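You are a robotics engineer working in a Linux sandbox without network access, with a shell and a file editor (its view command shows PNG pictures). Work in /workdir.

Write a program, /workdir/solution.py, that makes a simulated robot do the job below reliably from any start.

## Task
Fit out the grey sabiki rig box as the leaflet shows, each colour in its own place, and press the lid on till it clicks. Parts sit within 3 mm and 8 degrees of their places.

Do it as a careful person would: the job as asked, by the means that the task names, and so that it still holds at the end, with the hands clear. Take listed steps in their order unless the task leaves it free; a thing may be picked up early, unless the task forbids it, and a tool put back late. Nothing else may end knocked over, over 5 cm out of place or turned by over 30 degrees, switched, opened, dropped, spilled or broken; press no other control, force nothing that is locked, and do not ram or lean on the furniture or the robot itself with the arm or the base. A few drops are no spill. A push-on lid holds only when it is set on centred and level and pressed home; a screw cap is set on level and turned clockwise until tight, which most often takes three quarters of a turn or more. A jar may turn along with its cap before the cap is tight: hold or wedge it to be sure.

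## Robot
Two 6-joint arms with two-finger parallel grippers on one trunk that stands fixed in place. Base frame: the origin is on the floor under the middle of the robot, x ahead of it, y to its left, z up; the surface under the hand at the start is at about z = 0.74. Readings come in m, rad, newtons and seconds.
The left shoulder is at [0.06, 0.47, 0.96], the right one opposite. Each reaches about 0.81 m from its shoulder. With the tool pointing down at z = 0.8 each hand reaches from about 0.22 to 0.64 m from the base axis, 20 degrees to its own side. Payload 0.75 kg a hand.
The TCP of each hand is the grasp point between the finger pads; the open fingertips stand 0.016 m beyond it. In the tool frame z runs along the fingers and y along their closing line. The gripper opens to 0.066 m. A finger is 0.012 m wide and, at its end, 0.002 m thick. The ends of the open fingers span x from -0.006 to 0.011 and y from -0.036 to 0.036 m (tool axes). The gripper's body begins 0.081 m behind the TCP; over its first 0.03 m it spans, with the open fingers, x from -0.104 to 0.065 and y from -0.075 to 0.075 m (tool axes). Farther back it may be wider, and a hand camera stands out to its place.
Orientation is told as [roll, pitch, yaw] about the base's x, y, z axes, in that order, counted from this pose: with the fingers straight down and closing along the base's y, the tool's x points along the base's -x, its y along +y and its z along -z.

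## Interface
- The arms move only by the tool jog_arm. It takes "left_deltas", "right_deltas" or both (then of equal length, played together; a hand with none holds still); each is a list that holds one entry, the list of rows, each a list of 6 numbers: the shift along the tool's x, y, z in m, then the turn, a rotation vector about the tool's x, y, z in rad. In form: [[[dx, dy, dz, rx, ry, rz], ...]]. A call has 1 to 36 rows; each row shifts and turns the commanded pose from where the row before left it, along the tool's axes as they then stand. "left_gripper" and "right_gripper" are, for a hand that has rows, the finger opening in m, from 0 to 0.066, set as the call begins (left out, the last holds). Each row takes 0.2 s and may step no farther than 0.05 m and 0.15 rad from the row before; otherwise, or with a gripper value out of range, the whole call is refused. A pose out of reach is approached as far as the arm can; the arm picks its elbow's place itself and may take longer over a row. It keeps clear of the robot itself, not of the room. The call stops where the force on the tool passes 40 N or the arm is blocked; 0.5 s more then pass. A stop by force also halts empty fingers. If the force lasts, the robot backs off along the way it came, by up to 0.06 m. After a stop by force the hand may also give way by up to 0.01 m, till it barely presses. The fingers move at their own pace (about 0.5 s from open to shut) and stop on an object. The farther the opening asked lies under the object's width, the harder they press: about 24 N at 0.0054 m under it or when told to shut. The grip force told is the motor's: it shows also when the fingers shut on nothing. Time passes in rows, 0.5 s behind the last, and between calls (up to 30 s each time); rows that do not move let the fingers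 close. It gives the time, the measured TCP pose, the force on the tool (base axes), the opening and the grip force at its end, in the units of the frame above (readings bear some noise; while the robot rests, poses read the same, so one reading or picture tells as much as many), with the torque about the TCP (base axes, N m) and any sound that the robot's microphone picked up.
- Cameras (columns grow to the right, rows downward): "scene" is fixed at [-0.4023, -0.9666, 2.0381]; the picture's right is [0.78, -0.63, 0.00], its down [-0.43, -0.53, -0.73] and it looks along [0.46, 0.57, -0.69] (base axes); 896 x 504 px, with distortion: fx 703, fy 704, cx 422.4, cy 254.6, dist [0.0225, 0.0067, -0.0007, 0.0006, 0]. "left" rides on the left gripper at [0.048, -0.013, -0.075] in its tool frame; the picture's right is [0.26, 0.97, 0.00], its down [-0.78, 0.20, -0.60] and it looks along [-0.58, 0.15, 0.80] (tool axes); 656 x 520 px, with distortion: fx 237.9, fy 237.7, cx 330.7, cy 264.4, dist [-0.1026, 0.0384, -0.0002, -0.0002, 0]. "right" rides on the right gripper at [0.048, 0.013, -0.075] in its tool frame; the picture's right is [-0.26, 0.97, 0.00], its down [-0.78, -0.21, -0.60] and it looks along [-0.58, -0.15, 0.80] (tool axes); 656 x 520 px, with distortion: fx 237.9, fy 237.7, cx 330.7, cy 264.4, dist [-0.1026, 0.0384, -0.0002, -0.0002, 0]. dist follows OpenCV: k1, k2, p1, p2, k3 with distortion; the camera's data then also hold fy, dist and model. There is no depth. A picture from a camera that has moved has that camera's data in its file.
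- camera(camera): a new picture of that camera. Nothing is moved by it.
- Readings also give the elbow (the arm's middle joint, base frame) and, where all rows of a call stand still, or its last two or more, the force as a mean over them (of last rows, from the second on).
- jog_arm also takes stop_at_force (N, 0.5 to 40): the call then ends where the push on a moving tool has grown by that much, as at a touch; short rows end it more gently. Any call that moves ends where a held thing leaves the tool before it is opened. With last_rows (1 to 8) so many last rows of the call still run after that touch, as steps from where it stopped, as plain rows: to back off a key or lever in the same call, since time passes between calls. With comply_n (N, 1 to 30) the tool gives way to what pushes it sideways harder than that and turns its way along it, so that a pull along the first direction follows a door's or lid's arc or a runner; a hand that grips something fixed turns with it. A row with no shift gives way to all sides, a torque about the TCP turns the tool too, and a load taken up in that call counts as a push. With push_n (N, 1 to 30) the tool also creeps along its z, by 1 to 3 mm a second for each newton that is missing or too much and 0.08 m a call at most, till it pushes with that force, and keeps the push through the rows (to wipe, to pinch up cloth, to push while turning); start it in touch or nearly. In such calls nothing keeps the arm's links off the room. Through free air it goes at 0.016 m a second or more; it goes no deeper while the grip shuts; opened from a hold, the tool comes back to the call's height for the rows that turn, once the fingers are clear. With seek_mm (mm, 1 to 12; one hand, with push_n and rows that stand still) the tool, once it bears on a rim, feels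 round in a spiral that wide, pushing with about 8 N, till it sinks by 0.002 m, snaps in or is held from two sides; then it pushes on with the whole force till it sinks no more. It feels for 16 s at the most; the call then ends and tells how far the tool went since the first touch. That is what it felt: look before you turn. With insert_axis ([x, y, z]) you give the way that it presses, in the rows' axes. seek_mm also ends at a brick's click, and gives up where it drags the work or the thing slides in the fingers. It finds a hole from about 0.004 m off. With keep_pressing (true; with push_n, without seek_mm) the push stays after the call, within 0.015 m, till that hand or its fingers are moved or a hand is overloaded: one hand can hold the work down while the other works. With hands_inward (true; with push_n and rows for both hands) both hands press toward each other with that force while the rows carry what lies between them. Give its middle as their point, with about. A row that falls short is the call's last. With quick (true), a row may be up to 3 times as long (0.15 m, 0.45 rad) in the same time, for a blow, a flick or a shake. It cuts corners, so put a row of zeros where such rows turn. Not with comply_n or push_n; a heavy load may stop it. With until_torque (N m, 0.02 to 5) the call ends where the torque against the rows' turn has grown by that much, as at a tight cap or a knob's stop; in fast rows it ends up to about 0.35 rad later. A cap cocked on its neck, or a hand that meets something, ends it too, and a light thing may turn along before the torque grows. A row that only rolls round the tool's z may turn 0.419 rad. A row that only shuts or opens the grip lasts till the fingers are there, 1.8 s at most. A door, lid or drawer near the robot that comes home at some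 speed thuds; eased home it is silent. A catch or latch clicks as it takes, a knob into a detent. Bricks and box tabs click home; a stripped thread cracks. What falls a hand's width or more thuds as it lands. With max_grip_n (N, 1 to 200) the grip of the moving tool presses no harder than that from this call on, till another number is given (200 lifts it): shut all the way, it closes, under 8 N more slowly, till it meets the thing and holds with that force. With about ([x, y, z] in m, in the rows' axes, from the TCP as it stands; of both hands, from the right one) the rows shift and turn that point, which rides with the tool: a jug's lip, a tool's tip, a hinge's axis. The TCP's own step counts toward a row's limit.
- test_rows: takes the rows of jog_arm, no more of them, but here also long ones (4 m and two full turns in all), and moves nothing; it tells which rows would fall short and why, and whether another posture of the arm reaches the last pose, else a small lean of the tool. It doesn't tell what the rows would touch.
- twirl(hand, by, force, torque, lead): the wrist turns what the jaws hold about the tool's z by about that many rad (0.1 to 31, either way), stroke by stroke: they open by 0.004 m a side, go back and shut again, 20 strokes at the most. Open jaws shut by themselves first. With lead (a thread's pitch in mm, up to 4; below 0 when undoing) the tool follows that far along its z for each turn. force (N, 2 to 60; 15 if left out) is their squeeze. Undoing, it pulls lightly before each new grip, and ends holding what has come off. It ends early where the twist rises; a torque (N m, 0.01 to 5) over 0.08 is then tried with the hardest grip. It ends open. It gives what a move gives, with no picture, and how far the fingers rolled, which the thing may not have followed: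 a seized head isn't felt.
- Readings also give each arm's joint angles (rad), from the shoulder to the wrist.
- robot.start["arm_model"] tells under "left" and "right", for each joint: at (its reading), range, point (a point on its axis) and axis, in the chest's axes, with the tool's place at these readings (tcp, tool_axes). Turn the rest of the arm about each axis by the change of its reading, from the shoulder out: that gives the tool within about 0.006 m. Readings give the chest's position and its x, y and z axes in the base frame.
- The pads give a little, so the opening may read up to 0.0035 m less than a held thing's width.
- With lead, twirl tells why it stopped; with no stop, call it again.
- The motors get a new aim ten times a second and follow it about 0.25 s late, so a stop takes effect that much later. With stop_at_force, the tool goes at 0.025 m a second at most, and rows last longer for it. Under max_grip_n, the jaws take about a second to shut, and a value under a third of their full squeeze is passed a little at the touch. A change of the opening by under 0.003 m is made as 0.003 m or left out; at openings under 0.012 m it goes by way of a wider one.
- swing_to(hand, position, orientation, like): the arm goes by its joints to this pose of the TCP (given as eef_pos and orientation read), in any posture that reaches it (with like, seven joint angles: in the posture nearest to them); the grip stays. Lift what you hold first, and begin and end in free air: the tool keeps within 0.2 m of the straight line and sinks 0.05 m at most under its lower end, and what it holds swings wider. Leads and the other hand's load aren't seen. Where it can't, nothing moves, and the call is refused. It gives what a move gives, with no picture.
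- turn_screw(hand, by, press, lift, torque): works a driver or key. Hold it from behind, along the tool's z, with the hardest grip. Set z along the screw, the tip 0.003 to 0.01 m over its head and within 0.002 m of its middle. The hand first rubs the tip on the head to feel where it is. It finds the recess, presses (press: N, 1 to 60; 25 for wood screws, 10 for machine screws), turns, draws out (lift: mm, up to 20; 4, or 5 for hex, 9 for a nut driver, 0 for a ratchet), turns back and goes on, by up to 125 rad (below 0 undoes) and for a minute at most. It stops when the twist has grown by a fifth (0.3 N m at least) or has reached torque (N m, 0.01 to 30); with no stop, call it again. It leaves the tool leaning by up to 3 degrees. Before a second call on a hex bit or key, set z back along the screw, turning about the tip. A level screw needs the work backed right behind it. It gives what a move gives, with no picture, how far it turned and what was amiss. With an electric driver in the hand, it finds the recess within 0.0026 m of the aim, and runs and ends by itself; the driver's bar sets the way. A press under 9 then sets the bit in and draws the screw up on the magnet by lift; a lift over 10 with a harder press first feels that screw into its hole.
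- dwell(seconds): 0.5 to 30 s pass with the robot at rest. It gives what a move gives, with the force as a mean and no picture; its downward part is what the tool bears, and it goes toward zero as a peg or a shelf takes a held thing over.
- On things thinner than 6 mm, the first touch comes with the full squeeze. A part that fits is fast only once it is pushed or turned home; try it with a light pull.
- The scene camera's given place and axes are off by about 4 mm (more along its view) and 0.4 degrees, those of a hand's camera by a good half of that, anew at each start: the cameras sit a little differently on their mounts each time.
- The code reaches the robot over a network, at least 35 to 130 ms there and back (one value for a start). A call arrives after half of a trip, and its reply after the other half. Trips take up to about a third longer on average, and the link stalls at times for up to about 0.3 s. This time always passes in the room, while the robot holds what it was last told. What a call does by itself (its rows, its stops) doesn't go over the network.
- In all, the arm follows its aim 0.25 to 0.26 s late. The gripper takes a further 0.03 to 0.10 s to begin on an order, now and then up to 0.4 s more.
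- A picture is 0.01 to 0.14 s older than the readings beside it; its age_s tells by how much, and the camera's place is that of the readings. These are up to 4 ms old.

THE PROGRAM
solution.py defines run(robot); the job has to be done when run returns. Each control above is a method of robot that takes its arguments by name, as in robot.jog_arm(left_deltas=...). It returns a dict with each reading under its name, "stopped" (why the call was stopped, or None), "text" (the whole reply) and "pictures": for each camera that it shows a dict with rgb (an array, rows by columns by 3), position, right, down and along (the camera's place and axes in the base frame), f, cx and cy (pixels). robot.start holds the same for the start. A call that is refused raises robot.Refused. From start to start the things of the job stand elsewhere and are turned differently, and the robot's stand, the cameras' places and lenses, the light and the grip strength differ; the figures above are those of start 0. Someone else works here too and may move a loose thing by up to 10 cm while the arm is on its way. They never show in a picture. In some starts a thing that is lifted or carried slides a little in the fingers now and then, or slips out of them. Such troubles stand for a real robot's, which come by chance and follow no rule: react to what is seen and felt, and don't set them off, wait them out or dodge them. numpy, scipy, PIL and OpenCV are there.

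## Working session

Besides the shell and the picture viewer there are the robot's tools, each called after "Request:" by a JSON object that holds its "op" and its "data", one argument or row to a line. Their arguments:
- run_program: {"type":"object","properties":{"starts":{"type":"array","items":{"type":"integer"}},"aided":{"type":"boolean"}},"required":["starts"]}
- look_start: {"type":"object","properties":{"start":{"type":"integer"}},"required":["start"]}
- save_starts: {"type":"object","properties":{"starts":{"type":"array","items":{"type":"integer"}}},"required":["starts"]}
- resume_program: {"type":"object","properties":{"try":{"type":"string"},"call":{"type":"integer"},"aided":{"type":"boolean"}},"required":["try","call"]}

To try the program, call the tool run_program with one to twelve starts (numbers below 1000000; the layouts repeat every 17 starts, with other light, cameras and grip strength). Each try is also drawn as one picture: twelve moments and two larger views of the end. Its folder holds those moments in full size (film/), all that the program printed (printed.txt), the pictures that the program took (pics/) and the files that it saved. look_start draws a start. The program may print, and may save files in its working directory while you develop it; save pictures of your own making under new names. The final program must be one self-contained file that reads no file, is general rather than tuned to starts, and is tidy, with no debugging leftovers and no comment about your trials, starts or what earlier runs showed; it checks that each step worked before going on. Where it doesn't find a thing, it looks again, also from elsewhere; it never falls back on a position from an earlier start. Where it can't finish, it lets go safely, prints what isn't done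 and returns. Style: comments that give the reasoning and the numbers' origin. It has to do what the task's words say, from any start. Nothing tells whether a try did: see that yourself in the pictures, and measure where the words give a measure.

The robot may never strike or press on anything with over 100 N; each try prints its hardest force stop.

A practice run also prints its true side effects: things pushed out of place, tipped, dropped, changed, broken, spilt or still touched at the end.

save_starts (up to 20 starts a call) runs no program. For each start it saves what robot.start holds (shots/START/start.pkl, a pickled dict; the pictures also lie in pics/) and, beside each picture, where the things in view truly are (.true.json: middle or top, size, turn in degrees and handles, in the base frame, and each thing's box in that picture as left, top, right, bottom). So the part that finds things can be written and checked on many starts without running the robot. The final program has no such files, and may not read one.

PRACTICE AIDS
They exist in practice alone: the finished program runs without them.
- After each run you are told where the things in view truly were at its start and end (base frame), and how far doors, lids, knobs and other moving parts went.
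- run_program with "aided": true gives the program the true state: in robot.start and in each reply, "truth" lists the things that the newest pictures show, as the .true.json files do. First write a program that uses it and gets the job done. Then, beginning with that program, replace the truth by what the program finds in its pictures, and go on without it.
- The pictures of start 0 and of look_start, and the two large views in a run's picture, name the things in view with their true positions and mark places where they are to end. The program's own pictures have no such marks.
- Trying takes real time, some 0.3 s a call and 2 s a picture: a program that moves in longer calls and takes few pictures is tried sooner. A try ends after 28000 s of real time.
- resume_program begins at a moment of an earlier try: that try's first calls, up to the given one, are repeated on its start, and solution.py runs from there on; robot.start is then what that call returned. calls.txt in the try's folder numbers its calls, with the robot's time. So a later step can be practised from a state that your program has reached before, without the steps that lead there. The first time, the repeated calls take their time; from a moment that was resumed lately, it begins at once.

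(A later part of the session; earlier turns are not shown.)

```bash
cd /workdir; cat src/30_kit.py src/40_parts.py
```

```text
# ------------------------------------------------------------------ the kit
# Kit axes: the origin lies on the board under the middle of the box, y runs along the box
# to the robot's left, z is up. Sizes were measured in close pictures of the kit; colours
# are those of a level face in plain light, and only their ratios count.

BACKGROUND, TABLE, BOARD = (150, 140, 130), (122, 137, 112), (218, 172, 118)
GREY, WOOD, BRASS, WHITE = (98, 96, 93), (165, 114, 70), (215, 175, 95), (240, 235, 225)

TABLE_Z, FLOOR_Z, SHOULDER_Z, LIP_Z = -18, 4, 18, 24
BAY_X, DIVIDER_X, WINDER_X = -31.5, -11, 20         # the three rows of the box, front to back
SLOT_YS = range(90, -91, -30)
GROOVE_YS, RING_YS = (6, -71), (-16, -49)

# Where the board's holders keep the parts that are not loose.
STAND_X, STAND_YS = -15, range(151, 356, 34)
STRIP_X, STRIP_YS = -155, {8: 270, 7: 190, 6: 310, 5: 230}      # by the sinker's radius
CLIP_X, CLIP_YS = -140, (-20, -65)
RAIL_X, RAIL_Y = 80, -250


def kit_shape():
    """The table, the board with its holders, and the empty box."""
    solids = [block((-245, 500), (-900, 700), (-40, TABLE_Z), TABLE, drawn=False),
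              block((-194.6, 104.4), (-379.3, 379.3), (TABLE_Z, 0), BOARD),
              block((-47, 47), (-108, 108), (0, FLOOR_Z), (62, 60, 58), drawn=False),
              block((STAND_X - 25, STAND_X + 25), (151, 355), (0, 0.1), (55, 42, 28), drawn=False),
              block((STRIP_X - 14.2, STRIP_X + 14.2), (170, 330), (0, 12), WOOD, shade=0.55)]
    solids += [spot(r + 1.3, (STRIP_X, y), 12, (50, 35, 25)) for r, y in STRIP_YS.items()]
    for y in RING_YS:
        solids += [lathe([(14.2, FLOOR_Z), (14.2, 14.5)], GREY, (BAY_X, y), shade=0.25),
                   spot(11.9, (BAY_X, y), 14.5, (45, 45, 44))]

    def add(colour, xs, ys, zs):
        solids.append(block(xs, ys, zs, colour, shade=0.35 if colour == GREY else 0.5))

    for s in (-1, 1):
        def band(middle, near, far):
            return middle + s * near, middle + s * far

        for x, y, zs in ((53.5, 114.5, (0, SHOULDER_Z)), (50, 111, (SHOULDER_Z, LIP_Z))):
            add(GREY, band(0, 47, x), (-y, y), zs)
            add(GREY, (-x, x), band(0, 108, y), zs)
        add(GREY, (-47, -16), band(0, 105, 108), (FLOOR_Z, 16))
        add(GREY, band(DIVIDER_X, 2.9, 4.9), (-108, 108), (FLOOR_Z, 10))
        for y in SLOT_YS:
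            add(GREY, (-6, 47), band(y, 8.9, 11), (FLOOR_Z, 20))
        for y in GROOVE_YS:
            add(GREY, (-47, -16), band(y, 2.9, 4.9), (FLOOR_Z, 16))
        add(WOOD, band(0, 54.4, 65.9), (-25, 25), (0, 9))
        add(WOOD, (-25, 25), band(0, 115.5, 127), (0, 9))
        for e in (-1, 1):
            add(GREY, band(DIVIDER_X, 2.9, 4.9), (e * 104, e * 108), (FLOOR_Z, LIP_Z))
            solids += [spot(3, (s * 60.1, e * 16), 9, BRASS), spot(3, (e * 16, s * 121.2), 9, BRASS)]
            add(WOOD, band(RAIL_X, 2.2, 8), (RAIL_Y + e * 65, RAIL_Y + e * 95), (0, 12))
        add(WOOD, band(STAND_X, 25.4, 33.1), (137.2, 369.4), (0, 13.8))
        for y in STAND_YS:
            add(WOOD, (STAND_X - 25.4, STAND_X + 25.4), band(y, 9.4, 13.2), (0, 14))
        for y in CLIP_YS:
            add(WOOD, (CLIP_X - 17, CLIP_X + 17), band(y, 1.8, 8), (0, 12))
    return Shape(solids)


# ------------------------------------------------------------------ the parts
# A part's own axes have their origin in its middle and lie along the kit's once it is in place.

PAD = np.array([3.8, 0, 11])        # tool axes: the middle of a fingertip's last 10 mm
FULL_GRIP = 200


def spins(axis, count):
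    return np.array([turn(axis * angle) for angle in np.arange(count) * 2 * np.pi / count])


def products(first, second):
    return (first[:, None] @ second).reshape(-1, 4, 4)


def step(x=0, y=0, z=0, about_x=0, about_y=0):
    return np.array([x, y, z, about_x * DEG, about_y * DEG, 0])


class Berth:
    """A pose to set a part down in, this deep under its rim, with the way there as steps from that pose.

    The first step is lined up by camera in free air; on the later ones the part may touch walls.
    """

    def __init__(self, where, depth, way=None):
        self.pose, self.depth = where, depth
        self.way = way or [step(z=z) for z in (depth + 2.5, depth - 4.5) if z > 1.5] + [step(z=-0.5)]

    def at(self, where):
        return Berth(where, self.depth, self.way)

    def down_to(self, height):
        """The way, ended at this height."""
        way = np.array(self.way)
        end = np.array([np.interp(-height, -way[:, 2], column) for column in way.T])
        return [point for point in way if point[2] > height + 1.2] + [end]


class Part(Body):
    """One thing of the kit: its shape, how it can be held and lie, and where it belongs."""

    def __init__(self, name, solids, berth, holds, turns=(), axis=None, homes=(), squeeze=FULL_GRIP, spare=0):
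        super().__init__(Shape(solids), None)
        self.name, self.berth, self.axis, self.homes = name, berth, axis, list(homes)
        self.colour = solids[0].colour
        self.squeeze = squeeze          # N
        self.spare = spare              # mm it may be let fall when the fingers have no room at the very bottom
        self.relays = list(homes)       # where it can wait upright for another grip
        self.host = None                # the part that it sits in
        self.least_score = 0.3          # the share of its edges that has to show
        self.half = np.abs(self.shape.corners).max(0)

        # Twins are the turns that leave the part looking the same.
        flips = np.eye(4)[None]
        for flip in turns:
            flips = products(flips, spins(flip, 2))
        self.twins = flips if axis is None else products(flips, spins(axis, 24))
        self.fine_twins = flips if axis is None else products(flips, spins(axis, 360))

        # A hold is a pad point, a closing line, a width and a cost; the hand may come from any side of it.
        grips = []
        for point, closing, _, _ in holds:
            first = pose(axes=np.c_[np.cross(Z, closing), closing, -Z] if closing[2] == 0 else np.c_[Y, Z, X])
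            grips.append(pose(point) @ products(spins(closing, 48) @ first, spins(Z, 2)) @ pose(-PAD))
        self.grips = np.concatenate(grips)
        self.widths, self.grip_costs = np.repeat([hold[2:] for hold in holds], 96, axis=0).T

    @property
    def place(self):
        return self.berth.pose if self.host is None else self.host.pose @ self.berth.pose

    def twin_nearest(self, target, where):
        twins = target @ self.fine_twins
        return twins[np.einsum("nij,ij->n", twins[:, :3, :3], where[:3, :3]).argmax()]

    def error(self, where, target):
        """Distance (mm) and angle (degrees) from a target."""
        off = difference(where, self.twin_nearest(target, where))
        return np.linalg.norm(off[:3]), np.linalg.norm(off[3:]) / DEG

    def rests(self):
        """The poses in which it can lie on a level top at the origin, twins left out."""
        found = []
        for vector in (0 * X, X, -X, Y, -Y, 2 * X):
            lying = turn(vector * np.pi / 2)
            up = lying[2, :3]
            footprint = np.sort(self.half[np.abs(up) < 0.5])
            height = -(self.shape.corners @ up).min()
            steady = footprint[0] > 0.2 * height and (height <= self.half.max() / 1.2 or up[2] > 0.5)
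            if steady and not any((self.twins[:, :3, :3] @ up @ other[2, :3]).max() > 0.99 for other in found):
                found.append(raised(lying, height))
        return found


def plate(half, colour):
    return block(*[(-h, h) for h in half], colour)


def level(degrees):
    return np.array([np.cos(degrees * DEG), np.sin(degrees * DEG), 0])


def in_front_row(y, half_height, room):
    """A berth between the front wall and the rail, for a part that has this much room each way along x.

    The wall stands 20 mm over the floor, the ribs across 12 mm and the rail 6 mm. So the part passes one rim
    at a time, keeping off the wall and the corners at first, and is then leant on the wall to pass the rail.
    """
    clear, lean, inward = 2.1 - room, 2.5 * room - 4, -y / 90
    return Berth(pose((BAY_X, y, FLOOR_Z + half_height)), 20,
                 [step(clear, inward, 22.5), step(clear, inward, 16), step(clear / 2, 0, 13.5), step(clear / 2, 0, 8.5),
                  step(lean, 0, 7.2), step(lean, 0, 2.5), step(lean / 3, 0, -0.5)])


HOLES = {8: -31.5, 7: -9.5, 6: 12.5, 5: 34.5}       # the rack's holes along its length, by the sinker's radius
HOLE_DEPTH = 23.5


def make_rack():
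    solids = [plate((14.9, 45.9, 15), (225, 198, 140))]
    solids += [spot(r + 0.9, (0, y), 15, (70, 55, 35)) for r, y in HOLES.items()]
    holds = [((0, y, z), X, 29.8, cost + abs(y) / 60) for y in (0, -15, 15) for z, cost in ((10.5, 0), (0, 0.5))]
    return Part("sinker rack", solids, in_front_row(58, 15, 0.6), holds, spare=4)


def make_sinker(radius, rack):
    solids = [lathe([(radius, -21.5), (radius, 12.5), (radius / 2, 16.5)], (105, 98, 95))]
    holds = [((0, 0, z), level(a), 2 * radius, cost) for a in range(0, 180, 15) for z, cost in ((8.5, 0), (0, 0.5))]
    berth = Berth(pose((0, HOLES[radius], 15 - HOLE_DEPTH + 21.5)), HOLE_DEPTH)
    sinker = Part(f"{2 * radius} mm sinker", solids, berth, holds, axis=Z, spare=4,
                  homes=[Berth(pose((STRIP_X, STRIP_YS[radius], 3 + 21.5)), 9)])
    sinker.host = rack
    return sinker


def make_long_divider():
    # Its length leaves 0.6 mm at each end. So it goes in tipped: the low end first, with room
    # to spare, and the other follows while the first is kept against its wall.
    berth = Berth(pose((DIVIDER_X, 0, FLOOR_Z + 16)), 20,
                  [step(y=-1.8, z=26.5, about_x=-2.2), step(y=-1.8, z=19.8, about_x=-2.2),
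                   step(y=2.4, z=19, about_x=-2.2), step(y=2.2, z=13), step(y=1, z=2), step(z=-0.5)])
    holds = [((0, y, 9), X, 3, abs(y) / 60) for y in range(-60, 61, 15)]
    return Part("long divider", [plate((1.5, 107.4, 16), WHITE)], berth, holds, turns=(Z, X),
                homes=[Berth(pose((RAIL_X, RAIL_Y, 16)), 12)])


def make_short_divider(groove_y, clip_y):
    holds = [((0, 0, 12.5), Y, 3, 0), ((0, 0, 12.5), X, 29.8, 2)]
    return Part("short divider", [plate((14.9, 1.5, 17), WHITE)], in_front_row(groove_y, 17, 0.6), holds, turns=(Z, X),
                homes=[Berth(pose((CLIP_X, clip_y, 17)), 12)], spare=9)


def make_carton():
    holds = [((0, 0, z), closing, width, cost) for closing, width in ((X, 28.4), (Y, 26.5))
             for z, cost in ((16.5, 0), (0, 0.3))] + [((0, 0, 0), Z, 48, 1)]
    return Part("snap carton", [plate((14.2, 13.25, 24), (135, 85, 60))], in_front_row(-90.5, 24, 1.3),
                holds, turns=(Z,), squeeze=8)


def make_tube(name, colour, y):
    solids = [lathe([(10.5, -23.5), (10.5, 13.8)], colour), lathe([(11.1, 13.8), (11.1, 23.5)], colour)]
    holds = [((0, 0, z), level(a), width, cost) for a in range(0, 180, 15)
             for z, width, cost in ((18, 22.2, 0), (0, 21, 0.3))] + [((0, 0, 0), Z, 47, 1)]
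    return Part(f"{name} bead tube", solids, Berth(pose((BAY_X, y, FLOOR_Z + 23.5)), 10.5), holds, axis=Z, squeeze=15)


WINDERS = {"red": (190, 45, 40), "orange": (235, 115, 40), "yellow": (225, 190, 45), "green": (50, 135, 65),
           "teal": (25, 130, 130), "blue": (40, 85, 165), "purple": (115, 65, 160)}     # in the leaflet's order


def make_winder(name, slot_y):
    """A winder's own z is its axis, which lies along the box."""
    on_edge = rotation(X * np.pi / 2)
    solids = [lathe([(26.5, 2.2 * s), (26.5, 7.5 * s)], WINDERS[name], facets=48) for s in (-1, 1)]
    solids += [lathe([(25.9, -2.2), (25.9, 2.2)], (185, 180, 160)), lathe([(10.2, -7.55), (10.2, 7.55)], (215, 200, 180))]
    slots = {y: Berth(pose((WINDER_X, y, FLOOR_Z + 26.5), on_edge), 16) for y in SLOT_YS}
    holds = [(17 * level(a), Z, 15, 0) for a in range(0, 360, 30)]
    holds += [((0, 0, 0), level(a), 53, 1) for a in range(0, 180, 15)]
    winder = Part(f"{name} winder", solids, slots[slot_y], holds, turns=(X,), axis=Z,
                  homes=[Berth(pose((STAND_X, y, 26.2), on_edge), 14) for y in STAND_YS])
    winder.relays += slots.values()
    return winder


def make_lid():
    solids = [block((-6.3, 6.3), (-39.4, 39.4), (23, 39), (95, 90, 88)), plate((53.4, 114.2, 23), (190, 165, 140))]
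    holds = [((0, y, 32), X, 12.6, abs(y) / 40) for y in range(-30, 31, 10)]
    return Part("lid", solids, Berth(pose((0, 0, SHOULDER_Z + 23)), LIP_Z - SHOULDER_Z), holds, turns=(Z,))


def leaflet_steps():
    """The parts, in the groups and the order of the leaflet's steps 2 to 8."""
    rack = make_rack()
    return [[rack],
            [make_sinker(radius, rack) for radius in HOLES],
            [make_long_divider()],
            [make_short_divider(*ys) for ys in zip(GROOVE_YS, CLIP_YS)],
            [make_carton(), make_tube("pink", (240, 130, 155), RING_YS[1]), make_tube("green", (130, 205, 70), RING_YS[0])],
            # The far slots first: their winders change hands in a middle slot, which has to be free for that.
            [make_winder(*pair) for pair in zip(WINDERS, SLOT_YS)][::-1],
            [make_lid()]]


def easel_shape():
    """The leaflet: an A3 card that leans back by 29.5 degrees, with its lower edge at the origin."""
    rings = [[(x + dx, y, z) for dx, y in ((0, -210), (0, 210), (3, 210), (3, -210))] for x, z in ((0, 0), (149, 263))]
    return Shape([Solid(rings, (250, 240, 225))])
```

```bash
cd /workdir; cat src/50_arm.py src/60_plan.py
```

```text
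# ------------------------------------------------------------------ the arms

JOINTS = [0, 1, 3, 4, 5, 6]         # the third of the seven readings belongs to no joint


def about(axis, angles):
    """Rotation matrices about a coordinate axis (0, 1, 2) for an array of angles."""
    i, j = (axis + 1) % 3, (axis + 2) % 3
    result = np.zeros(np.shape(angles) + (3, 3))
    result[..., axis, axis] = 1
    result[..., i, i] = result[..., j, j] = np.cos(angles)
    result[..., j, i], result[..., i, j] = np.sin(angles), -np.sin(angles)
    return result


class Linkage:
    """The arm as its readings take it to be: waist, shoulder, elbow and a three-axis wrist."""

    def __init__(self, start, side):
        model = start["arm_model"][side]
        shoulder, elbow, wrist, tcp = 1000 * np.array([model["point"][i] for i in (1, 3, 5)] + [model["tcp"]])
        self.shoulder = shoulder + 1000 * np.array(start["chest position"])
        self.upper, self.fore, self.hand = np.linalg.norm([elbow - shoulder, wrist - elbow, tcp - wrist], axis=1)
        self.sense = np.sign(model["axis"][0][2])       # the left arm's rolling joints count the other way
        outward = about(2, self.sense * model["at"][0])[:, 0]
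        self.crank = np.arctan2((elbow - shoulder) @ outward, (elbow - shoulder)[2]) - model["at"][1]
        self.limits = np.array(model["range"])[JOINTS].T

    def forward(self, q):
        q = np.moveaxis(q, -1, 0)
        waist = about(2, self.sense * q[0])
        forearm = waist @ about(1, q[1] + q[2])
        axes = forearm @ about(2, self.sense * q[3]) @ about(1, q[4]) @ about(2, self.sense * q[5])
        result = np.tile(np.eye(4), q.shape[1:] + (1, 1))
        result[..., :3, :3] = axes
        result[..., :3, 3] = (self.shoulder + self.upper * (waist @ about(1, q[1] + self.crank))[..., 2]
                              + self.fore * forearm[..., 2] + self.hand * axes[..., 2])
        return result

    def reach(self, q):
        """How far out from the shoulder the wrist is."""
        return self.upper * np.sin(q[1] + self.crank) + self.fore * np.sin(q[1] + q[2])

    def joints(self, tools):
        """Joint angles with the elbow up; for a pose out of reach, those with the elbow nearly straight."""
        x, y, z = np.moveaxis(tools[..., :3, 3] - self.hand * tools[..., :3, 2] - self.shoulder, -1, 0)
        bend = np.arccos(((x * x + y * y + z * z - self.upper ** 2 - self.fore ** 2)
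                          / (2 * self.upper * self.fore)).clip(-1, 0.985))
        waist = np.arctan2(y, x)
        lift = np.arctan2(np.hypot(x, y), z) - np.arctan2(self.fore * np.sin(bend), self.upper + self.fore * np.cos(bend))
        m = np.swapaxes(about(2, waist) @ about(1, lift + bend), -1, -2) @ tools[..., :3, :3]
        return np.stack([self.sense * waist, lift - self.crank, bend + self.crank,
                         self.sense * np.arctan2(m[..., 1, 2], m[..., 0, 2]), np.arccos(m[..., 2, 2].clip(-1, 1)),
                         self.sense * np.arctan2(m[..., 2, 1], -m[..., 2, 0])], -1)


class Calibration:
    """Where the hand truly is in kit axes for given joint readings, learnt from the pictures.

    A Kalman filter holds 18 errors: of the arm's footing, of each joint's zero and of the hand on the wrist.
    """

    ENCODER = 0.45e-3       # rad; the joints read in steps of 1.5 mrad
    DRIFT = 0.25e-3         # rad per picture, for what the 18 errors do not explain

    def __init__(self, links, kit_in_base, q):
        self.links = links
        self.footing = inverse(kit_in_base) @ pose(links.shoulder)
        self.errors, self.cov = np.zeros(18), np.zeros((18, 18))
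        # The hand is degrees off in its bearing but only millimetres in its place, so at a usual
        # posture the errors cancel, except for the 12 mm to which the scene camera finds the kit.
        cancel = np.eye(18)
        cancel[:3, 3:] = -self._linear(q)[0][:3, 3:]
        root = cancel * np.r_[[12.0] * 3, [0.015] * 3, [0.04] * 6, [3.0] * 3, [0.01] * 3]
        self.cov = self.doubt = root @ root.T

    def _ends(self, errors):
        return nudged(self.footing, errors[:6]) @ pose(-self.links.shoulder), nudged(np.eye(4), errors[12:])

    def tool(self, q, errors=None):
        errors = self.errors if errors is None else errors
        foot, tip = self._ends(errors)
        return foot @ self.links.forward(q + errors[6:12]) @ tip

    def joints(self, tools):
        foot, tip = self._ends(self.errors)
        return self.links.joints(inverse(foot) @ tools @ inverse(tip)) - self.errors[6:12]

    def _linear(self, q):
        """The tool's derivatives by the errors, and the covariance of its pose."""
        now = self.tool(q)
        slopes = np.array([difference(self.tool(q, self.errors + 1e-5 * e), now) for e in np.eye(18)]).T / 1e-5
        by_joints = slopes[:, 6:12]
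        return slopes, slopes @ self.cov @ slopes.T + self.ENCODER ** 2 * by_joints @ by_joints.T + spread(0.15, 0.03)

    def spread(self, q):
        return self._linear(q)[1]

    def learn(self, q, match):
        """Take over a match that was made with spread(q) as its prior."""
        slopes, prior = self._linear(q)
        gain = self.cov @ slopes.T @ np.linalg.inv(prior)
        aim = nudged(self.tool(q), slopes @ gain @ difference(match.pose, self.tool(q)))
        self.errors = self.errors + gain @ difference(match.pose, self.tool(q))
        self.errors = self.errors + gain @ difference(aim, self.tool(q))        # what the linear step left over
        self.cov = self.cov - gain @ (prior - match.cov) @ gain.T
        self.cov[6:12, 6:12] += self.DRIFT ** 2 * np.eye(6)

    def loosen(self, share):
        self.cov = self.cov + share ** 2 * self.doubt


def finger_shape(side):
    """A finger in tool axes with its tip on y = 0, from its outline in the hand's camera.

    Only its outer part is plain enough to be matched; the rest just hides what lies behind it.
    """
    def ring(z, x0, x1, y0, y1):
        return [(x0, side * y0, z), (x1, side * y0, z), (x1, side * y1, z), (x0, side * y1, z)]

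    waist = ring(-18, -13.3, 15.6, 3.2, 15.6)
    return Shape([Solid([ring(15.7, -1.2, 8.8, 0, 1.1), waist], (0, 0, 0)),
                  Solid([waist, ring(-52, -26, 23, 6.5, 31)], (0, 0, 0), drawn=False),
                  Solid([ring(-38, -20, 19, 5.5, 26), ring(-50, -26, 28, 6, 33), ring(-85, -26, 28, 6, 33)],
                        (0, 0, 0), drawn=False)])


FINGERS = {side: finger_shape(side) for side in (-1, 1)}
TIPS = np.array([(3.8, -8, 15.7), (3.8, 8, 15.7)])      # tool axes: two points between the fingertips
WIDE_OPEN = 66.0
TOOL_DOWN = np.diag([-1.0, 1.0, -1.0])


def eased(count):
    """Shares of a way that start and end gently."""
    share = np.arange(1, count + 1) / count
    return (share + share ** 2 * (3 - 2 * share)) / 2


def line(start, end, pace):
    """Poses on the straight way between two, about 'pace' mm apart."""
    way = difference(end, start)
    count = int(max(np.linalg.norm(way[:3]) / pace, np.linalg.norm(way[3:]) / 0.08)) + 1
    return [nudged(start, share * way) for share in np.arange(1, count + 1) / count]


class Load:
    """A part in the fingers, with its width between the pads and what the opening reads on it."""

    def __init__(self, part, where, width, gap):
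        self.part, self.width, self.gap = part, width, gap
        self.seat = where       # tool axes: where it was gripped, or last seen to slide to
        self.pose = where       # and where the newest picture shows it


class Arm:
    """One arm, moved in kit axes in spite of its soft, sticky joints.

    A joint rests anywhere within its play of its command plus a sag, and trails by that play when it moves.
    So commands lead by the play. The figures are from step tests; the sag is learnt further at each landing.
    """

    PLAY = 1e-3 * np.array([2.2, 0, 6.5, 3.5, 3.5, 3])
    SAG = 1e-3 * np.array([0, 4.5, 10, 0, -1.5, -1.5])
    BY_REACH = 1e-3 * np.array([0, 0.035, 0, 0, 0, 0])      # per mm: the shoulder bears more, the farther out
    ROLLING = np.array([True, False, False, True, False, True])
    DROP = 10           # mm of descent, after which every joint that takes part has used up its play

    def __init__(self, robot, side):
        self.robot, self.side = robot, side
        self.links, self.calibration = Linkage(robot.start, side), None
        # Parked, the hand hangs over its own end of the board, out of the other's way.
        self.parked = self.links.joints(pose((300, 330 if side == "left" else -330, 1000), TOOL_DOWN))
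        self.sag, self.lesson = self.SAG.copy(), None
        self.way = np.zeros(6)      # which way each joint was last driven
        self.read(robot.start)
        self.aim, self.aim_known = self.links.forward(self.q), False        # the commanded pose, in the base frame
        told = pose(1000 * np.array(robot.start[side + "_eef_pos"]),
                    Rotation.from_euler("xyz", robot.start[side + "_orientation"]).as_matrix() @ TOOL_DOWN)
        self.mount = inverse(told) @ View(robot.start["pictures"][side]).told
        self.load = None

    def read(self, reply):
        self.reply = reply
        self.q = np.array(reply[self.side + "_joint angles"])[JOINTS]
        self.gap = 1000 * reply[self.side + "_finger_gap"]

    @property
    def tool(self):
        return self.calibration.tool(self.q)

    def fingers(self, tool):
        return [Body(shape, tool @ pose(side * self.gap / 2 * Y)) for side, shape in FINGERS.items()]

    def carried(self, tool):
        """The fingers and what they hold."""
        return self.fingers(tool) + ([Body(self.load.part.shape, tool @ self.load.pose)] if self.load else [])

    def load_points(self):
        return carry(self.load.pose, self.load.part.shape.points[::4]) if self.load else np.zeros((0, 3))

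    def swing(self, q):
        """Go to a posture by an absolute command, after which the commanded pose is known for sure."""
        aim = self.links.forward(q)
        angles = Rotation.from_matrix(aim[:3, :3] @ TOOL_DOWN).as_euler("xyz")
        self.read(self.robot.swing_to(hand=self.side, position=(aim[:3, 3] / 1000).tolist(),
                                      orientation=angles.tolist(), like=np.insert(q, 2, 0).tolist()))
        self.aim, self.aim_known, self.lesson, self.way = aim, True, None, np.zeros(6)

    def lose_aim(self):
        self.aim, self.aim_known, self.way = self.links.forward(self.q - self._band(self.q)[0]), False, np.zeros(6)

    def send(self, aims, opening=None, **options):
        """Command these poses one after the other. Returns why the arm stopped short, or None."""
        rows = []
        for aim in aims:
            way = difference(aim, self.aim)
            for left in range(int(max(np.linalg.norm(way[:3]) / 49, np.linalg.norm(way[3:]) / 0.147)) + 1, 0, -1):
                shift, twist = difference(aim, self.aim).reshape(2, 3) @ self.aim[:3, :3] / left
                rows.append(np.r_[shift / 1000, twist].round(4))        # the robot takes four decimals
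                self.aim = self.aim @ pose(1000 * rows[-1][:3], rotation(rows[-1][3:]))
        if opening is not None:
            options[self.side + "_gripper"] = float(np.clip(opening, 0, WIDE_OPEN)) / 1000
        for first in range(0, len(rows), 36):
            self.read(self.robot.jog_arm(**{self.side + "_deltas": [np.array(rows[first:first + 36]).tolist()]}, **options))
            if self.reply["stopped"]:
                self.lose_aim()
                return self.reply["stopped"]
        return None

    def _band(self, q):
        """The joints' sag and play in a posture."""
        more = self.BY_REACH * self.links.reach(q)
        return self.sag + more, self.PLAY + more

    def _learn_sag(self):
        """Learn from the last landing. This waits till the next move, as a picture may tell the joints more finely."""
        if self.lesson is not None:
            sag, play = self._band(self.q)
            lag = self.q - self.links.joints(self.aim) - sag
            self.sag += 0.6 * np.where(self.lesson != 0, lag + self.lesson * play, lag - lag.clip(-play, play))
            self.lesson = None

    def follow(self, tools, learn=False, **options):
        """Go through these tool poses, one a row."""
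        self._learn_sag()
        now = turned_at = self.q
        # A rolling joint is best commanded to the middle of its play, where the scatter does not move it.
        command = np.where(self.ROLLING, now - self.sag, self.links.joints(self.aim))
        aims, way = [], np.where(self.ROLLING, 0, self.way)
        for goal in self.calibration.joints(np.array(tools)):
            sag, play = self._band(goal)
            onward = (goal - now) * way > 0
            moving = onward | (np.abs(goal - now) > 0.3 * play)     # turning round for less would only add error
            turned_at = np.where(moving & ~onward, now, turned_at)
            way, now = np.where(moving, np.sign(goal - now), way), np.where(moving, goal, now)
            command = np.where(moving, goal - sag + play * way, command)
            aims.append(self.links.forward(command))
        self.way = way
        stopped = self.send(aims + aims[-1:], **options)
        if learn and not stopped:
            self.lesson = way * (np.abs(now - turned_at) > 2e-3)
        return stopped

    def shift(self, goal, pace=6.0, **options):
        return self.follow(line(self.tool, goal, pace), **options)

    def land(self, goal, via=(), then=(), **options):
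        """Come straight down on a pose, which is the one way to reach it within about half a millimetre."""
        above = raised(goal, self.DROP)
        path = list(via) + line(via[-1] if len(via) else self.tool, above, 12) + [above] + line(above, goal, 4)
        return self.follow(path + ([goal] + list(then) if len(then) else []), learn=not len(then), **options)

    def miss(self, goal, points):
        """How far the points (tool axes) lie from where the goal has them: sideways at most, and their mean height."""
        off = carry(self.tool, points) - carry(goal, points)
        return np.linalg.norm(off[:, :2], axis=1).max(), off[:, 2].mean()

    def set_fingers(self, opening, **options):
        self._learn_sag()
        self.send([self.aim] * 2, opening, **options)
# ------------------------------------------------------------------ room for the hand

class Terrain:
    """The height of whatever stands on the table, on a grid of 1 mm in kit axes."""

    CORNER, SIZE = np.array([-320, -600]), (720, 1200)

    def __init__(self, bodies, base=None):
        self.heights = np.full(self.SIZE, TABLE_Z, np.float32) if base is None else base.heights.copy()
        self._grown = {}
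        for body in bodies:
            for solid in body.shape.solids:
                self._add(solid, body.pose)

    def _add(self, solid, where):
        corners = carry(where, solid.corners)[:, :2] - self.CORNER
        low, high = np.floor(corners.min(0)).clip(0, self.SIZE).astype(int), np.ceil(corners.max(0) + 1).clip(0, self.SIZE).astype(int)
        x, y = np.ogrid[low[0]:high[0], low[1]:high[1]]
        normals = solid.normals @ where[:3, :3].T
        offsets = solid.offsets + normals @ where[:3, 3] - normals[:, :2] @ self.CORNER
        top, bottom = np.full((x.size, y.size), np.inf), np.full((x.size, y.size), -np.inf)
        for (a, b, c), offset in zip(normals, offsets):
            # Steep faces are pushed out by a third of a cell, so that thin plates leave no gaps.
            limit = (offset + 0.3 * np.hypot(a, b) - a * x - b * y) / (c if abs(c) > 1e-6 else 1e-6)
            top, bottom = (top, np.maximum(bottom, limit)) if c < -1e-6 else (np.minimum(top, limit), bottom)
        patch = self.heights[low[0]:high[0], low[1]:high[1]]
        patch[:] = np.where(top > bottom, np.maximum(patch, top), patch)

    def grown(self, margin):
        if margin not in self._grown:
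            offsets = np.arange(-int(margin), int(margin) + 1)
            disc = (np.hypot(*np.meshgrid(offsets, offsets)) <= margin).astype(np.uint8)
            self._grown[margin] = cv2.dilate(self.heights, disc)
        return self._grown[margin]

    def under(self, points, margin):
        """The greatest height within the margin of each point."""
        cells = np.rint(points[..., :2] - self.CORNER).astype(np.int32)
        return self.grown(margin)[cells[..., 0].clip(0, self.SIZE[0] - 1), cells[..., 1].clip(0, self.SIZE[1] - 1)]

    def room(self, poses, points, margin):
        """For each pose, how far the points that it carries stay above the terrain."""
        placed = points.astype(np.float32) @ np.swapaxes(poses[:, :3, :3], 1, 2).astype(np.float32) + poses[:, None, :3, 3].astype(np.float32)
        return (placed[..., 2] - self.under(placed, margin)).min(1)


def finger_points(opening, width):
    """Points on both fingers when open, and on their tips when shut on this width."""
    points = []
    for back in (0, 2.5, 5, 8, 12, 17, 23, 30, 38, 47, 57, 68):
        xs = np.linspace(-1.2 - 0.36 * back, 8.8 + 0.2 * back + 6 * (back > 55), 4 + int(back > 10) + int(back > 25))
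        points += [(x, opening / 2 + 1.1 + 0.43 * back, 15.7 - back) for x in xs]
        points += [(x, width / 2 + 0.1 * back + 0.5, 15.7 - back) for x in xs[[0, -1]]]
    return np.vstack([points, np.multiply(points, [1, -1, 1])])


def body_points():
    """Points on the gripper's body, within the robot's data and as the scene camera shows it.

    The fingers' rail is wide but shallow; the camera stands out in front and a narrow housing behind.
    """
    points = [(x, y, z) for x, z in ((-32, -111), (-32, -81), (-16, -81), (0, -81), (16, -81), (32, -81), (32, -111))
              for y in np.linspace(-75, 75, 11)]
    points += [(x, y, z) for x, z in ((42, -74), (58, -66), (68, -76), (68, -95)) for y in np.linspace(-28, 28, 5)]
    points += [(x, y, z) for x, z in ((-62, -110), (-76, -104), (-90, -98), (-104, -92), (-110, -104), (-116, -118))
               for y in np.linspace(-24, 24, 4)]
    points += [(60 * np.cos(a), 60 * np.sin(a), z) for a in np.arange(12) * np.pi / 6 for z in (-150, -200, -240)]
    return np.array(points)


BODY_POINTS = body_points()

# From roomy to tight: the gap at each side of the part, the gap around the fingers, and a cost.
FITS = ((7, 5, 0), (5, 3.5, 0.1), (3.5, 2.5, 0.3), (2.5, 1.5, 0.7), (2, 0.9, 1.5))
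TRAVEL_Z = 72       # above all that stands on the board; the lid's handle is the highest at 62


def opening_for(width, gap):
    return min(width + 2 * gap, WIDE_OPEN)


def posture_cost(arm, tools):
    q = arm.calibration.joints(tools)
    low, high = arm.links.limits
    allowed = ((q > low + 0.12) & (q < high - 0.12)).all(1) & (q[:, 2] > 0.55) & (q[:, 4] > 0.3)
    # Near a straight elbow or wrist, small moves of the hand need large ones of the joints.
    cost = 4 * (0.9 - q[:, 2]).clip(0) ** 2 + 4 * (0.6 - q[:, 4]).clip(0) ** 2 + 0.02 * np.abs(q[:, 5])
    return np.where(allowed, cost, np.inf)


def rate(arm, terrain, tools, width, spare=0):
    """The cost of having the hand at each of these poses around a part, and the opening to use there."""
    cost = posture_cost(arm, tools) + 0.5 * (np.arccos(-tools[:, 2, 2].clip(-1, 1)) / (45 * DEG)) ** 2
    cost += 1.5 * (tools[:, 2, :3] @ arm.mount[:3, 2] + 0.75).clip(0) ** 2      # a camera that looks down sees best
    opening = np.zeros(len(tools))
    rows = np.flatnonzero(np.isfinite(cost))
    overhead = pose(40 * Z) @ tools[rows]
    room = terrain.room(tools[rows], BODY_POINTS, 9)
    cost[rows] += np.where((room > 3) & np.isfinite(posture_cost(arm, overhead)), (1 - room / 20).clip(0) ** 2, np.inf)
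    rows = np.flatnonzero(np.isfinite(cost))
    for gap, margin, price in FITS:
        lifted = raised(np.eye(4), spare) @ tools[rows]
        fits = terrain.room(lifted, finger_points(opening_for(width, gap), width), margin) > 0.8
        cost[rows[fits]] += price
        opening[rows[fits]] = opening_for(width, gap)
        rows = rows[~fits]
    cost[rows] = np.inf
    return cost, opening


def rate_grips(arm, terrain, part, poses, spare=0):
    """The cost of each of the part's grips (columns) at each of its poses (rows)."""
    cost = np.full((len(poses), len(part.grips)), np.inf)
    ups = poses[:, 2, :3]
    # The hand comes straight down, so the fingers have to close about level, and it leans 60 degrees at most.
    fair = (ups @ part.grips[:, :3, 2].T < -0.49) & (np.abs(ups @ part.grips[:, :3, 1].T) < 0.3) & clear_grips(part)
    for width in np.unique(part.widths):
        rows, columns = np.nonzero(fair & (part.widths == width))
        if len(rows):
            tools = poses[rows] @ part.grips[columns]
            keys = np.rint(tools[:, :3].reshape(-1, 12) * np.tile([200, 200, 200, 5], 3) + 0.123) @ np.sqrt(np.arange(2, 14) + 0.37)
            _, firsts, copies = np.unique(keys, return_index=True, return_inverse=True)
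            cost[rows, columns] = rate(arm, terrain, tools[firsts], width, spare)[0][copies] + part.grip_costs[columns] / 2
    return cost


@functools.cache
def clear_grips(part):
    """Which grips keep the gripper's body 4 mm off the part itself."""
    points = BODY_POINTS @ np.swapaxes(part.grips[:, :3, :3], 1, 2) + part.grips[:, None, :3, 3]
    low, high = part.shape.corners.min(0) - 4, part.shape.corners.max(0) + 4
    near = ((points > low) & (points < high)).all(-1)
    inside = np.zeros_like(near)
    for solid in part.shape.solids:
        inside[near] |= (points[near] @ solid.normals.T - solid.offsets < 4).all(-1)
    return ~inside.any(1)


class Route:
    """The cheapest way of a part to its place: with one grip, or set down and taken anew up to twice."""

    REGRIP = 2.0

    def __init__(self, part, arms, terrain):
        self.part, self.arms, self.terrain = part, arms, terrain
        self.berths = [part.berth.at(where) for where in part.place @ part.twins]
        # A part from a holder keeps the bearing that it has there, which is the leaflet's.
        self.to_go = np.where(np.arange(len(self.berths)) > 0, 0.4 * bool(part.homes), 0.0)
        self.finals = len(self.berths)
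        self.placing = self._rate(self.berths, part.spare)
        self.widened = False

    def _rate(self, berths, spare):
        poses = np.array([berth.pose for berth in berths])
        return np.array([rate_grips(arm, self.terrain, self.part, poses, spare) for arm in self.arms])

    def _free_spots(self):
        """The four roomiest spots on the bare board."""
        bare = cv2.distanceTransform((np.abs(self.terrain.heights) < 0.5).astype(np.uint8), cv2.DIST_L2, 5)
        for _ in range(4):
            cell = np.unravel_index(bare.argmax(), bare.shape)
            yield np.r_[cell + Terrain.CORNER, 0], bare[cell]
            cv2.circle(bare, (int(cell[1]), int(cell[0])), 80, 0, -1)

    def _add_stops(self):
        part, stops = self.part, []
        for berth in part.relays:
            if self.terrain.under(berth.pose[:3, 3], 0) < berth.pose[2, 3] - 8:     # no other part sits there
                stops += [berth.at(where) for where in berth.pose @ part.twins]
        if not part.relays or part.host is not None:
            for spot_at, room in self._free_spots():
                stops += [Berth(pose(spot_at) @ spin @ rest, 0) for rest in part.rests() for spin in spins(Z, 24)
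                          if np.linalg.norm((rest[:3, :3] @ part.half)[:2]) + 5 < room]
        self.widened = True
        if not stops:
            return
        costs = self._rate(stops, 0)
        self.berths += stops
        self.placing = np.concatenate([self.placing, costs], 1)
        self.to_go = np.r_[self.to_go, np.full(len(stops), np.inf)]
        for _ in range(2):
            self.to_go[self.finals:] = self.REGRIP + (costs + self._onward()[:, None]).min((0, 2))

    def _onward(self):
        """For each arm and grip, the cost of all that follows the pick."""
        return (self.placing + self.to_go[:, None]).min(1)

    def pick(self, favoured=None):
        """The arm and the number of the grip to take the part with from where it is now, or None."""
        cost = self._rate([Berth(self.part.pose, 0)], 0)[:, 0]
        if favoured is not None:
            cost[self.arms.index(favoured[0]), favoured[1]] -= 0.5
        if (cost + self._onward()).min() > self.REGRIP + 0.5 and not self.widened:
            self._add_stops()
        total = cost + self._onward()
        arm, grip = np.unravel_index(total.argmin(), total.shape)
        self.cost = total.min()
        return (self.arms[arm], grip) if np.isfinite(total.min()) else None

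    def berth_for(self, arm):
        """The berth to bring the part to as it sits in the hand, and whether that is its place; or None."""
        tools = np.array([berth.pose for berth in self.berths]) @ inverse(arm.load.pose)
        total = self.to_go.copy()
        for rows, spare in ((slice(self.finals), self.part.spare), (slice(self.finals, None), 0)):
            total[rows] += rate(arm, self.terrain, tools[rows], arm.load.width, spare)[0]
        total[(tools[:, 2, 2] > -0.45) | (np.abs(tools[:, 2, 1]) > 0.3)] = np.inf
        if np.isfinite(total.min()):
            return self.berths[total.argmin()], total.argmin() < self.finals
        if not self.widened:
            self._add_stops()
            return self.berth_for(arm)
        return None
```

```bash
cd /workdir; cat src/70_find.py src/80_bench.py
```

```text
# ------------------------------------------------------------------ finding things

def locate_kit(view, kit):
    """The kit's pose in the base frame from the scene camera, or None. The view is left in kit axes."""
    # It lies within the arms' reach on the table, whose top is at 740 mm, and faces the robot.
    seeds = [pose((450, y, 740 - TABLE_Z), rotation(Z * yaw * DEG)) for y in (0, -90, 90) for yaw in range(-30, 31, 10)]
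    view.pose = view.told
    best = max((align(view, [Body(kit.shape, seed)], [], seed, spread((60, 60, 5), (0.3, 0.3, 4))) for seed in seeds),
               key=lambda match: match.score)
    view.pose = inverse(best.pose) @ view.told
    if fit_camera(view, [kit], [], np.eye(4), spread(6, 0.5)).score < 0.25:
        return None
    return view.told @ inverse(view.pose)


def locate_easel(view, kit):
    """The leaflet's easel, which stands somewhere behind the board, or None."""
    shape = easel_shape()
    best = max((fit_body(view, Body(shape, pose((165, y, TABLE_Z + 1))), [kit], spread((25, 40, 0.5), (0.1, 0.3, 6)))
                for y in (-120, -40, 40, 120)), key=lambda match: match.score)
    return Body(shape, best.pose) if best.score > 0.35 else None


class Tints:
    """Tells how much the pixels of a view look like a colour, in the light that the kit is seen in."""

    PITCH = 4       # px between the rays that sample the known bodies

    def __init__(self, view, bodies):
        self.view = view
        columns, rows = (np.arange((self.PITCH - 1) / 2, size, self.PITCH) for size in view.size)
        pixels = np.stack(np.meshgrid(columns, rows), -1)
        _, colour, owner = cast(bodies + view.hand, view.eye, view.rays(pixels.reshape(-1, 2)))
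        seen = view.colours(pixels.reshape(-1, 2))
        board = (colour == BOARD).all(1)
        self.gain = np.median(seen[board] / colour[board], 0) if board.sum() > 30 else np.ones(3)
        self.logs = np.log(cv2.GaussianBlur(view.rgb, (0, 0), 0.7) + DARK)
        self.expected = np.log(np.minimum(colour * self.gain, 255) + DARK).reshape(pixels.shape[:2] + (3,)).astype(np.float32)
        hidden = cv2.dilate((owner >= len(bodies)).reshape(pixels.shape[:2]).astype(np.float32), np.ones((3, 3)))
        self.free = 1 - cv2.resize(hidden, tuple(view.size))

    def _likeness(self, logs, colour):
        ratio = logs - np.log(np.minimum(self.gain * colour, 255) + DARK).astype(np.float32)
        shade = ratio.mean(-1)
        tint = ((ratio - shade[..., None]) ** 2).sum(-1)
        # Shadows and side faces are darker by up to half; strong colours vary the most in their tint.
        width = 0.1 + 0.12 * np.log(colour + DARK).std()
        return (1 / (1 + tint / width ** 2 + ((shade + 0.2) / 0.45) ** 2) ** 1.5).astype(np.float32)

    def like(self, colour):
        return self._likeness(self.logs, colour) * self.free

    def new(self, colour):
        """The likeness, played down where a known body of that colour is expected."""
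        return self.like(colour) * (1 - 0.6 * cv2.resize(self._likeness(self.expected, colour), tuple(self.view.size)))


def resting(shift, yaw, lean=0.5, height=0.4):
    """The covariance of a part that stands on something level."""
    return spread((shift, shift, height), (lean, lean, yaw))


def search(view, part, others, terrain):
    return None
# ------------------------------------------------------------------ the bench

class Setback(Exception):
    """Something did not go as planned."""


class Bench:
    """What is known of the table and the arms, and the looks and trips that it takes to keep that up."""

    def __init__(self, robot):
        self.robot, self.kit = robot, Body(kit_shape())
        self.parts = [part for group in leaflet_steps() for part in group]
        self.arms = [Arm(robot, side) for side in ("right", "left")]
        self.fixtures, self.ground = [self.kit], None
        self.working = None     # the arm that is out over the board

    def standing(self, *but):
        but += tuple(arm.load.part for arm in self.arms if arm.load)
        return [part for part in self.parts if part.pose is not None and part not in but]

    def around(self, *but):
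        return self.fixtures + self.standing(*but)

    def terrain(self, *but):
        return Terrain(self.standing(*but), self.ground)

    # -- getting ready

    def picture(self, camera):
        reply = self.robot.camera(camera=camera)
        for arm in self.arms:
            if arm.side + "_joint angles" in reply:
                arm.read(reply)
        return View(reply["pictures"][camera])

    def fit_mount(self, arm):
        """Find where the camera sits on the hand from the outline of the fingers, wide open and nearly shut."""
        cov = spread(2.2, 0.2)      # the makers' figures
        for opening in (20, WIDE_OPEN):
            arm.set_fingers(opening)
            view = self.picture(arm.side)
            view.pose = arm.mount
            match = fit_camera(view, arm.fingers(np.eye(4)), [], arm.mount, cov)
            if match.score > 0.4:
                arm.mount, cov = match.pose, match.cov

    def get_ready(self):
        view = View(self.robot.start["pictures"]["scene"])
        for arm in self.arms:
            arm.swing(arm.parked)
        kit_in_base = locate_kit(view, self.kit)
        if kit_in_base is None:
            view = self.picture("scene")
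            kit_in_base = locate_kit(view, self.kit)
        if kit_in_base is None:
            raise Setback("the box is not to be seen")
        easel = locate_easel(view, self.kit)
        self.fixtures += [easel] if easel else []
        self.ground = Terrain(self.fixtures)
        for arm in self.arms:
            self.fit_mount(arm)
            arm.calibration = Calibration(arm.links, kit_in_base, arm.q)

    # -- looking

    def look(self, arm):
        """A picture of the hand's camera, placed by the kit in it. The arm's calibration learns from it."""
        view = self.picture(arm.side)
        trials = []
        for doubt in (0, 0.1, 0.4):
            calibration = copy.copy(arm.calibration)
            calibration.loosen(doubt)
            tool = calibration.tool(arm.q)
            view.pose = tool @ arm.mount
            match = fit_camera(view, [self.kit], self.around()[1:], tool, calibration.spread(arm.q), arm.carried(tool))
            trials.append((match.score - 0.08 * len(trials), match, calibration))
            if match.score > 0.5:
                break
        _, match, calibration = max(trials, key=lambda trial: trial[0])
        view.score = match.score
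        if match.score > 0.3:
            calibration.learn(arm.q, match)
            arm.calibration = calibration
            arm.q = calibration.joints(match.pose)      # finer than the joints read
        view.pose, view.hand = arm.tool @ arm.mount, arm.carried(arm.tool)
        return view

    def see(self, view, part, *covs):
        """Bring a part's pose up to date. A wider covariance has to earn its place by a better match."""
        best, bar = None, part.least_score
        for cov in covs:
            match = fit_body(view, part, self.around(part), cov, view.hand)
            if match.score > bar and match.count >= 20:
                best, bar = match, match.score + 0.06
        if best:
            part.pose = best.pose
        return best is not None

    def see_load(self, arm, view):
        """Bring the pose of the part in the fingers up to date.

        One camera can hardly tell how far a small part is. But the pads leave it free only in their own plane,
        so the likely slips are tried one by one: along the fingers, downward, round the pads, and any of these.
        """
        tool, load = arm.tool, arm.load
        down = unit(-tool[2, :3] * [1, 0, 1])
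        trials = [(0 * Z, (0.5, 0.3, 0.6), 1.2)]
        trials += [(far * way, (0.5, 0.3, 2.5), 2) for way in [Z] + [down] * bool(down[2] < 0.97) for far in (-4, 4, 10)]
        trials += [(0 * Z, (0.8, 0.3, 1.5), 12), (6 * down, (0.8, 0.3, 3), 12), (4 * down, (4, 0.4, 5), 10)]
        best, bar = None, load.part.least_score
        for slip, shift, angle in trials:
            body = Body(load.part.shape, tool @ pose(slip) @ load.seat)
            cov = spread(shift, (0.7, angle, 0.7), tool, body.pose[:3, 3] - carry(tool, PAD))
            match = fit_body(view, body, self.around(), cov, arm.fingers(tool))
            if match.score > bar and match.count >= 15:
                best, bar, slipped = match, match.score + 0.05, angle > 1.5
        if best:
            load.pose = inverse(tool) @ best.pose
            load.seat = load.pose if slipped else load.seat
            view.hand = arm.carried(tool)
        return best is not None

    # -- trips

    def travel(self, arm, goal, opening=None):
        """Go up, across above everything, and down to a pose of the tool."""
        if self.working not in (None, arm):
            self.park()
        self.working = arm
        if not arm.aim_known:
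            arm.shift(raised(arm.tool, max(150 - arm.tool[2, 3], 0)))
            arm.swing(arm.q)
        points = np.vstack([BODY_POINTS, finger_points(max(arm.gap, opening or 0), 0), arm.load_points()])
        start, end, terrain = arm.tool, raised(goal, arm.DROP), self.terrain()
        q_from, q_to = arm.calibration.joints(np.array([start, end]))
        distance = np.linalg.norm((end - start)[:2, 3])
        # The bearing goes the way of the joints, so that the wrist never meets its stops.
        shares = np.r_[0, eased(int(max(distance / 32, np.abs(q_to - q_from).max() / 0.11)) + 2)]
        path = np.array([pose(start[:3, 3] + share * (end - start)[:3, 3],
                              arm.calibration.tool(q_from + share * (q_to - q_from))[:3, :3]) for share in shares])
        path[0], path[-1] = start, end
        lifts = (8 - terrain.room(path, points, 9)).clip(0)
        if distance > 25:
            lifts = np.maximum(lifts, [TRAVEL_Z - carry(tool, points)[:, 2].min() for tool in path])
        heights = path[:, 2, 3] + lifts
        # One crest and no dips, since the arm cuts corners.
        heights = np.minimum(np.maximum.accumulate(heights), np.maximum.accumulate(heights[::-1])[::-1])
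        path[:, 2, 3] = np.maximum(heights, np.maximum(np.r_[heights[1:], 0], np.r_[0, heights[:-1]]))
        self.check(arm, arm.land(goal, line(start, path[0], 12) + list(path), opening=opening))

    def check(self, arm, stopped):
        if arm.load and arm.gap < arm.load.gap - 1.5:
            arm.load.part.pose, arm.load = None, None
            raise Setback("it slipped out of the fingers")
        if stopped:
            raise Setback(stopped)

    def park(self):
        arm = self.working
        if arm is not None:
            self.travel(arm, arm.calibration.tool(arm.parked))
            self.working = None

    def look_at(self, arm, spot, distance):
        """A view with the spot in the upper part of the picture, which the fingers leave free; None if out of reach."""
        for lean in range(0, 50, 5):
            tool = pose(spot, rotation(-lean * DEG * Y) @ TOOL_DOWN) @ pose(-arm.mount[:3, 3] * [1, 1, 0] - distance * Z)
            if posture_cost(arm, tool[None])[0] < 0.1 and tool[0, 3] < 20:
                self.travel(arm, tool, WIDE_OPEN)
                return self.look(arm)
        return None

    def sort_winders(self, view):
        """Tell which winder stands where in their stand, by the colours of their flanges."""
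        winders = [part for part in self.parts if "winder" in part.name]
        for winder, home in zip(winders, winders[0].homes):
            winder.pose = home.pose
        tints = Tints(view, self.around())
        pixels = np.stack(np.meshgrid(*(np.arange(0, size, 2) for size in view.size)), -1).reshape(-1, 2)
        _, colour, owner = cast(winders + self.fixtures + view.hand, view.eye, view.rays(pixels))
        flanges = [pixels[(owner == i) & (unit(colour) @ unit(winder.colour) > 0.999)] for i, winder in enumerate(winders)]
        if min(map(len, flanges)) < 10:
            return False
        votes = np.array([[lookup(like, flange).mean() for flange in flanges]
                          for like in (tints.like(winder.colour) for winder in winders)])
        self.votes = votes
        for winder, slot in zip(winders, linear_sum_assignment(-np.log(votes))[1]):
            winder.pose = winder.homes[slot].pose
        return True

    def survey(self):
        for part in self.parts:
            if len(part.homes) == 1:
                part.pose = part.homes[0].pose
        right, left = self.arms
        views = [self.look_at(left, (x, y, 0), distance) for x, y, distance in ((-100, 200, 220), (STAND_X, 250, 130))]
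        self.sort_winders(views[-1])
        views += [self.look_at(right, (x, y, 0), 220) for x, y in ((-135, -250), (0, -250), (125, -220), (110, -30), (-125, 0))]
        self.views = views
```

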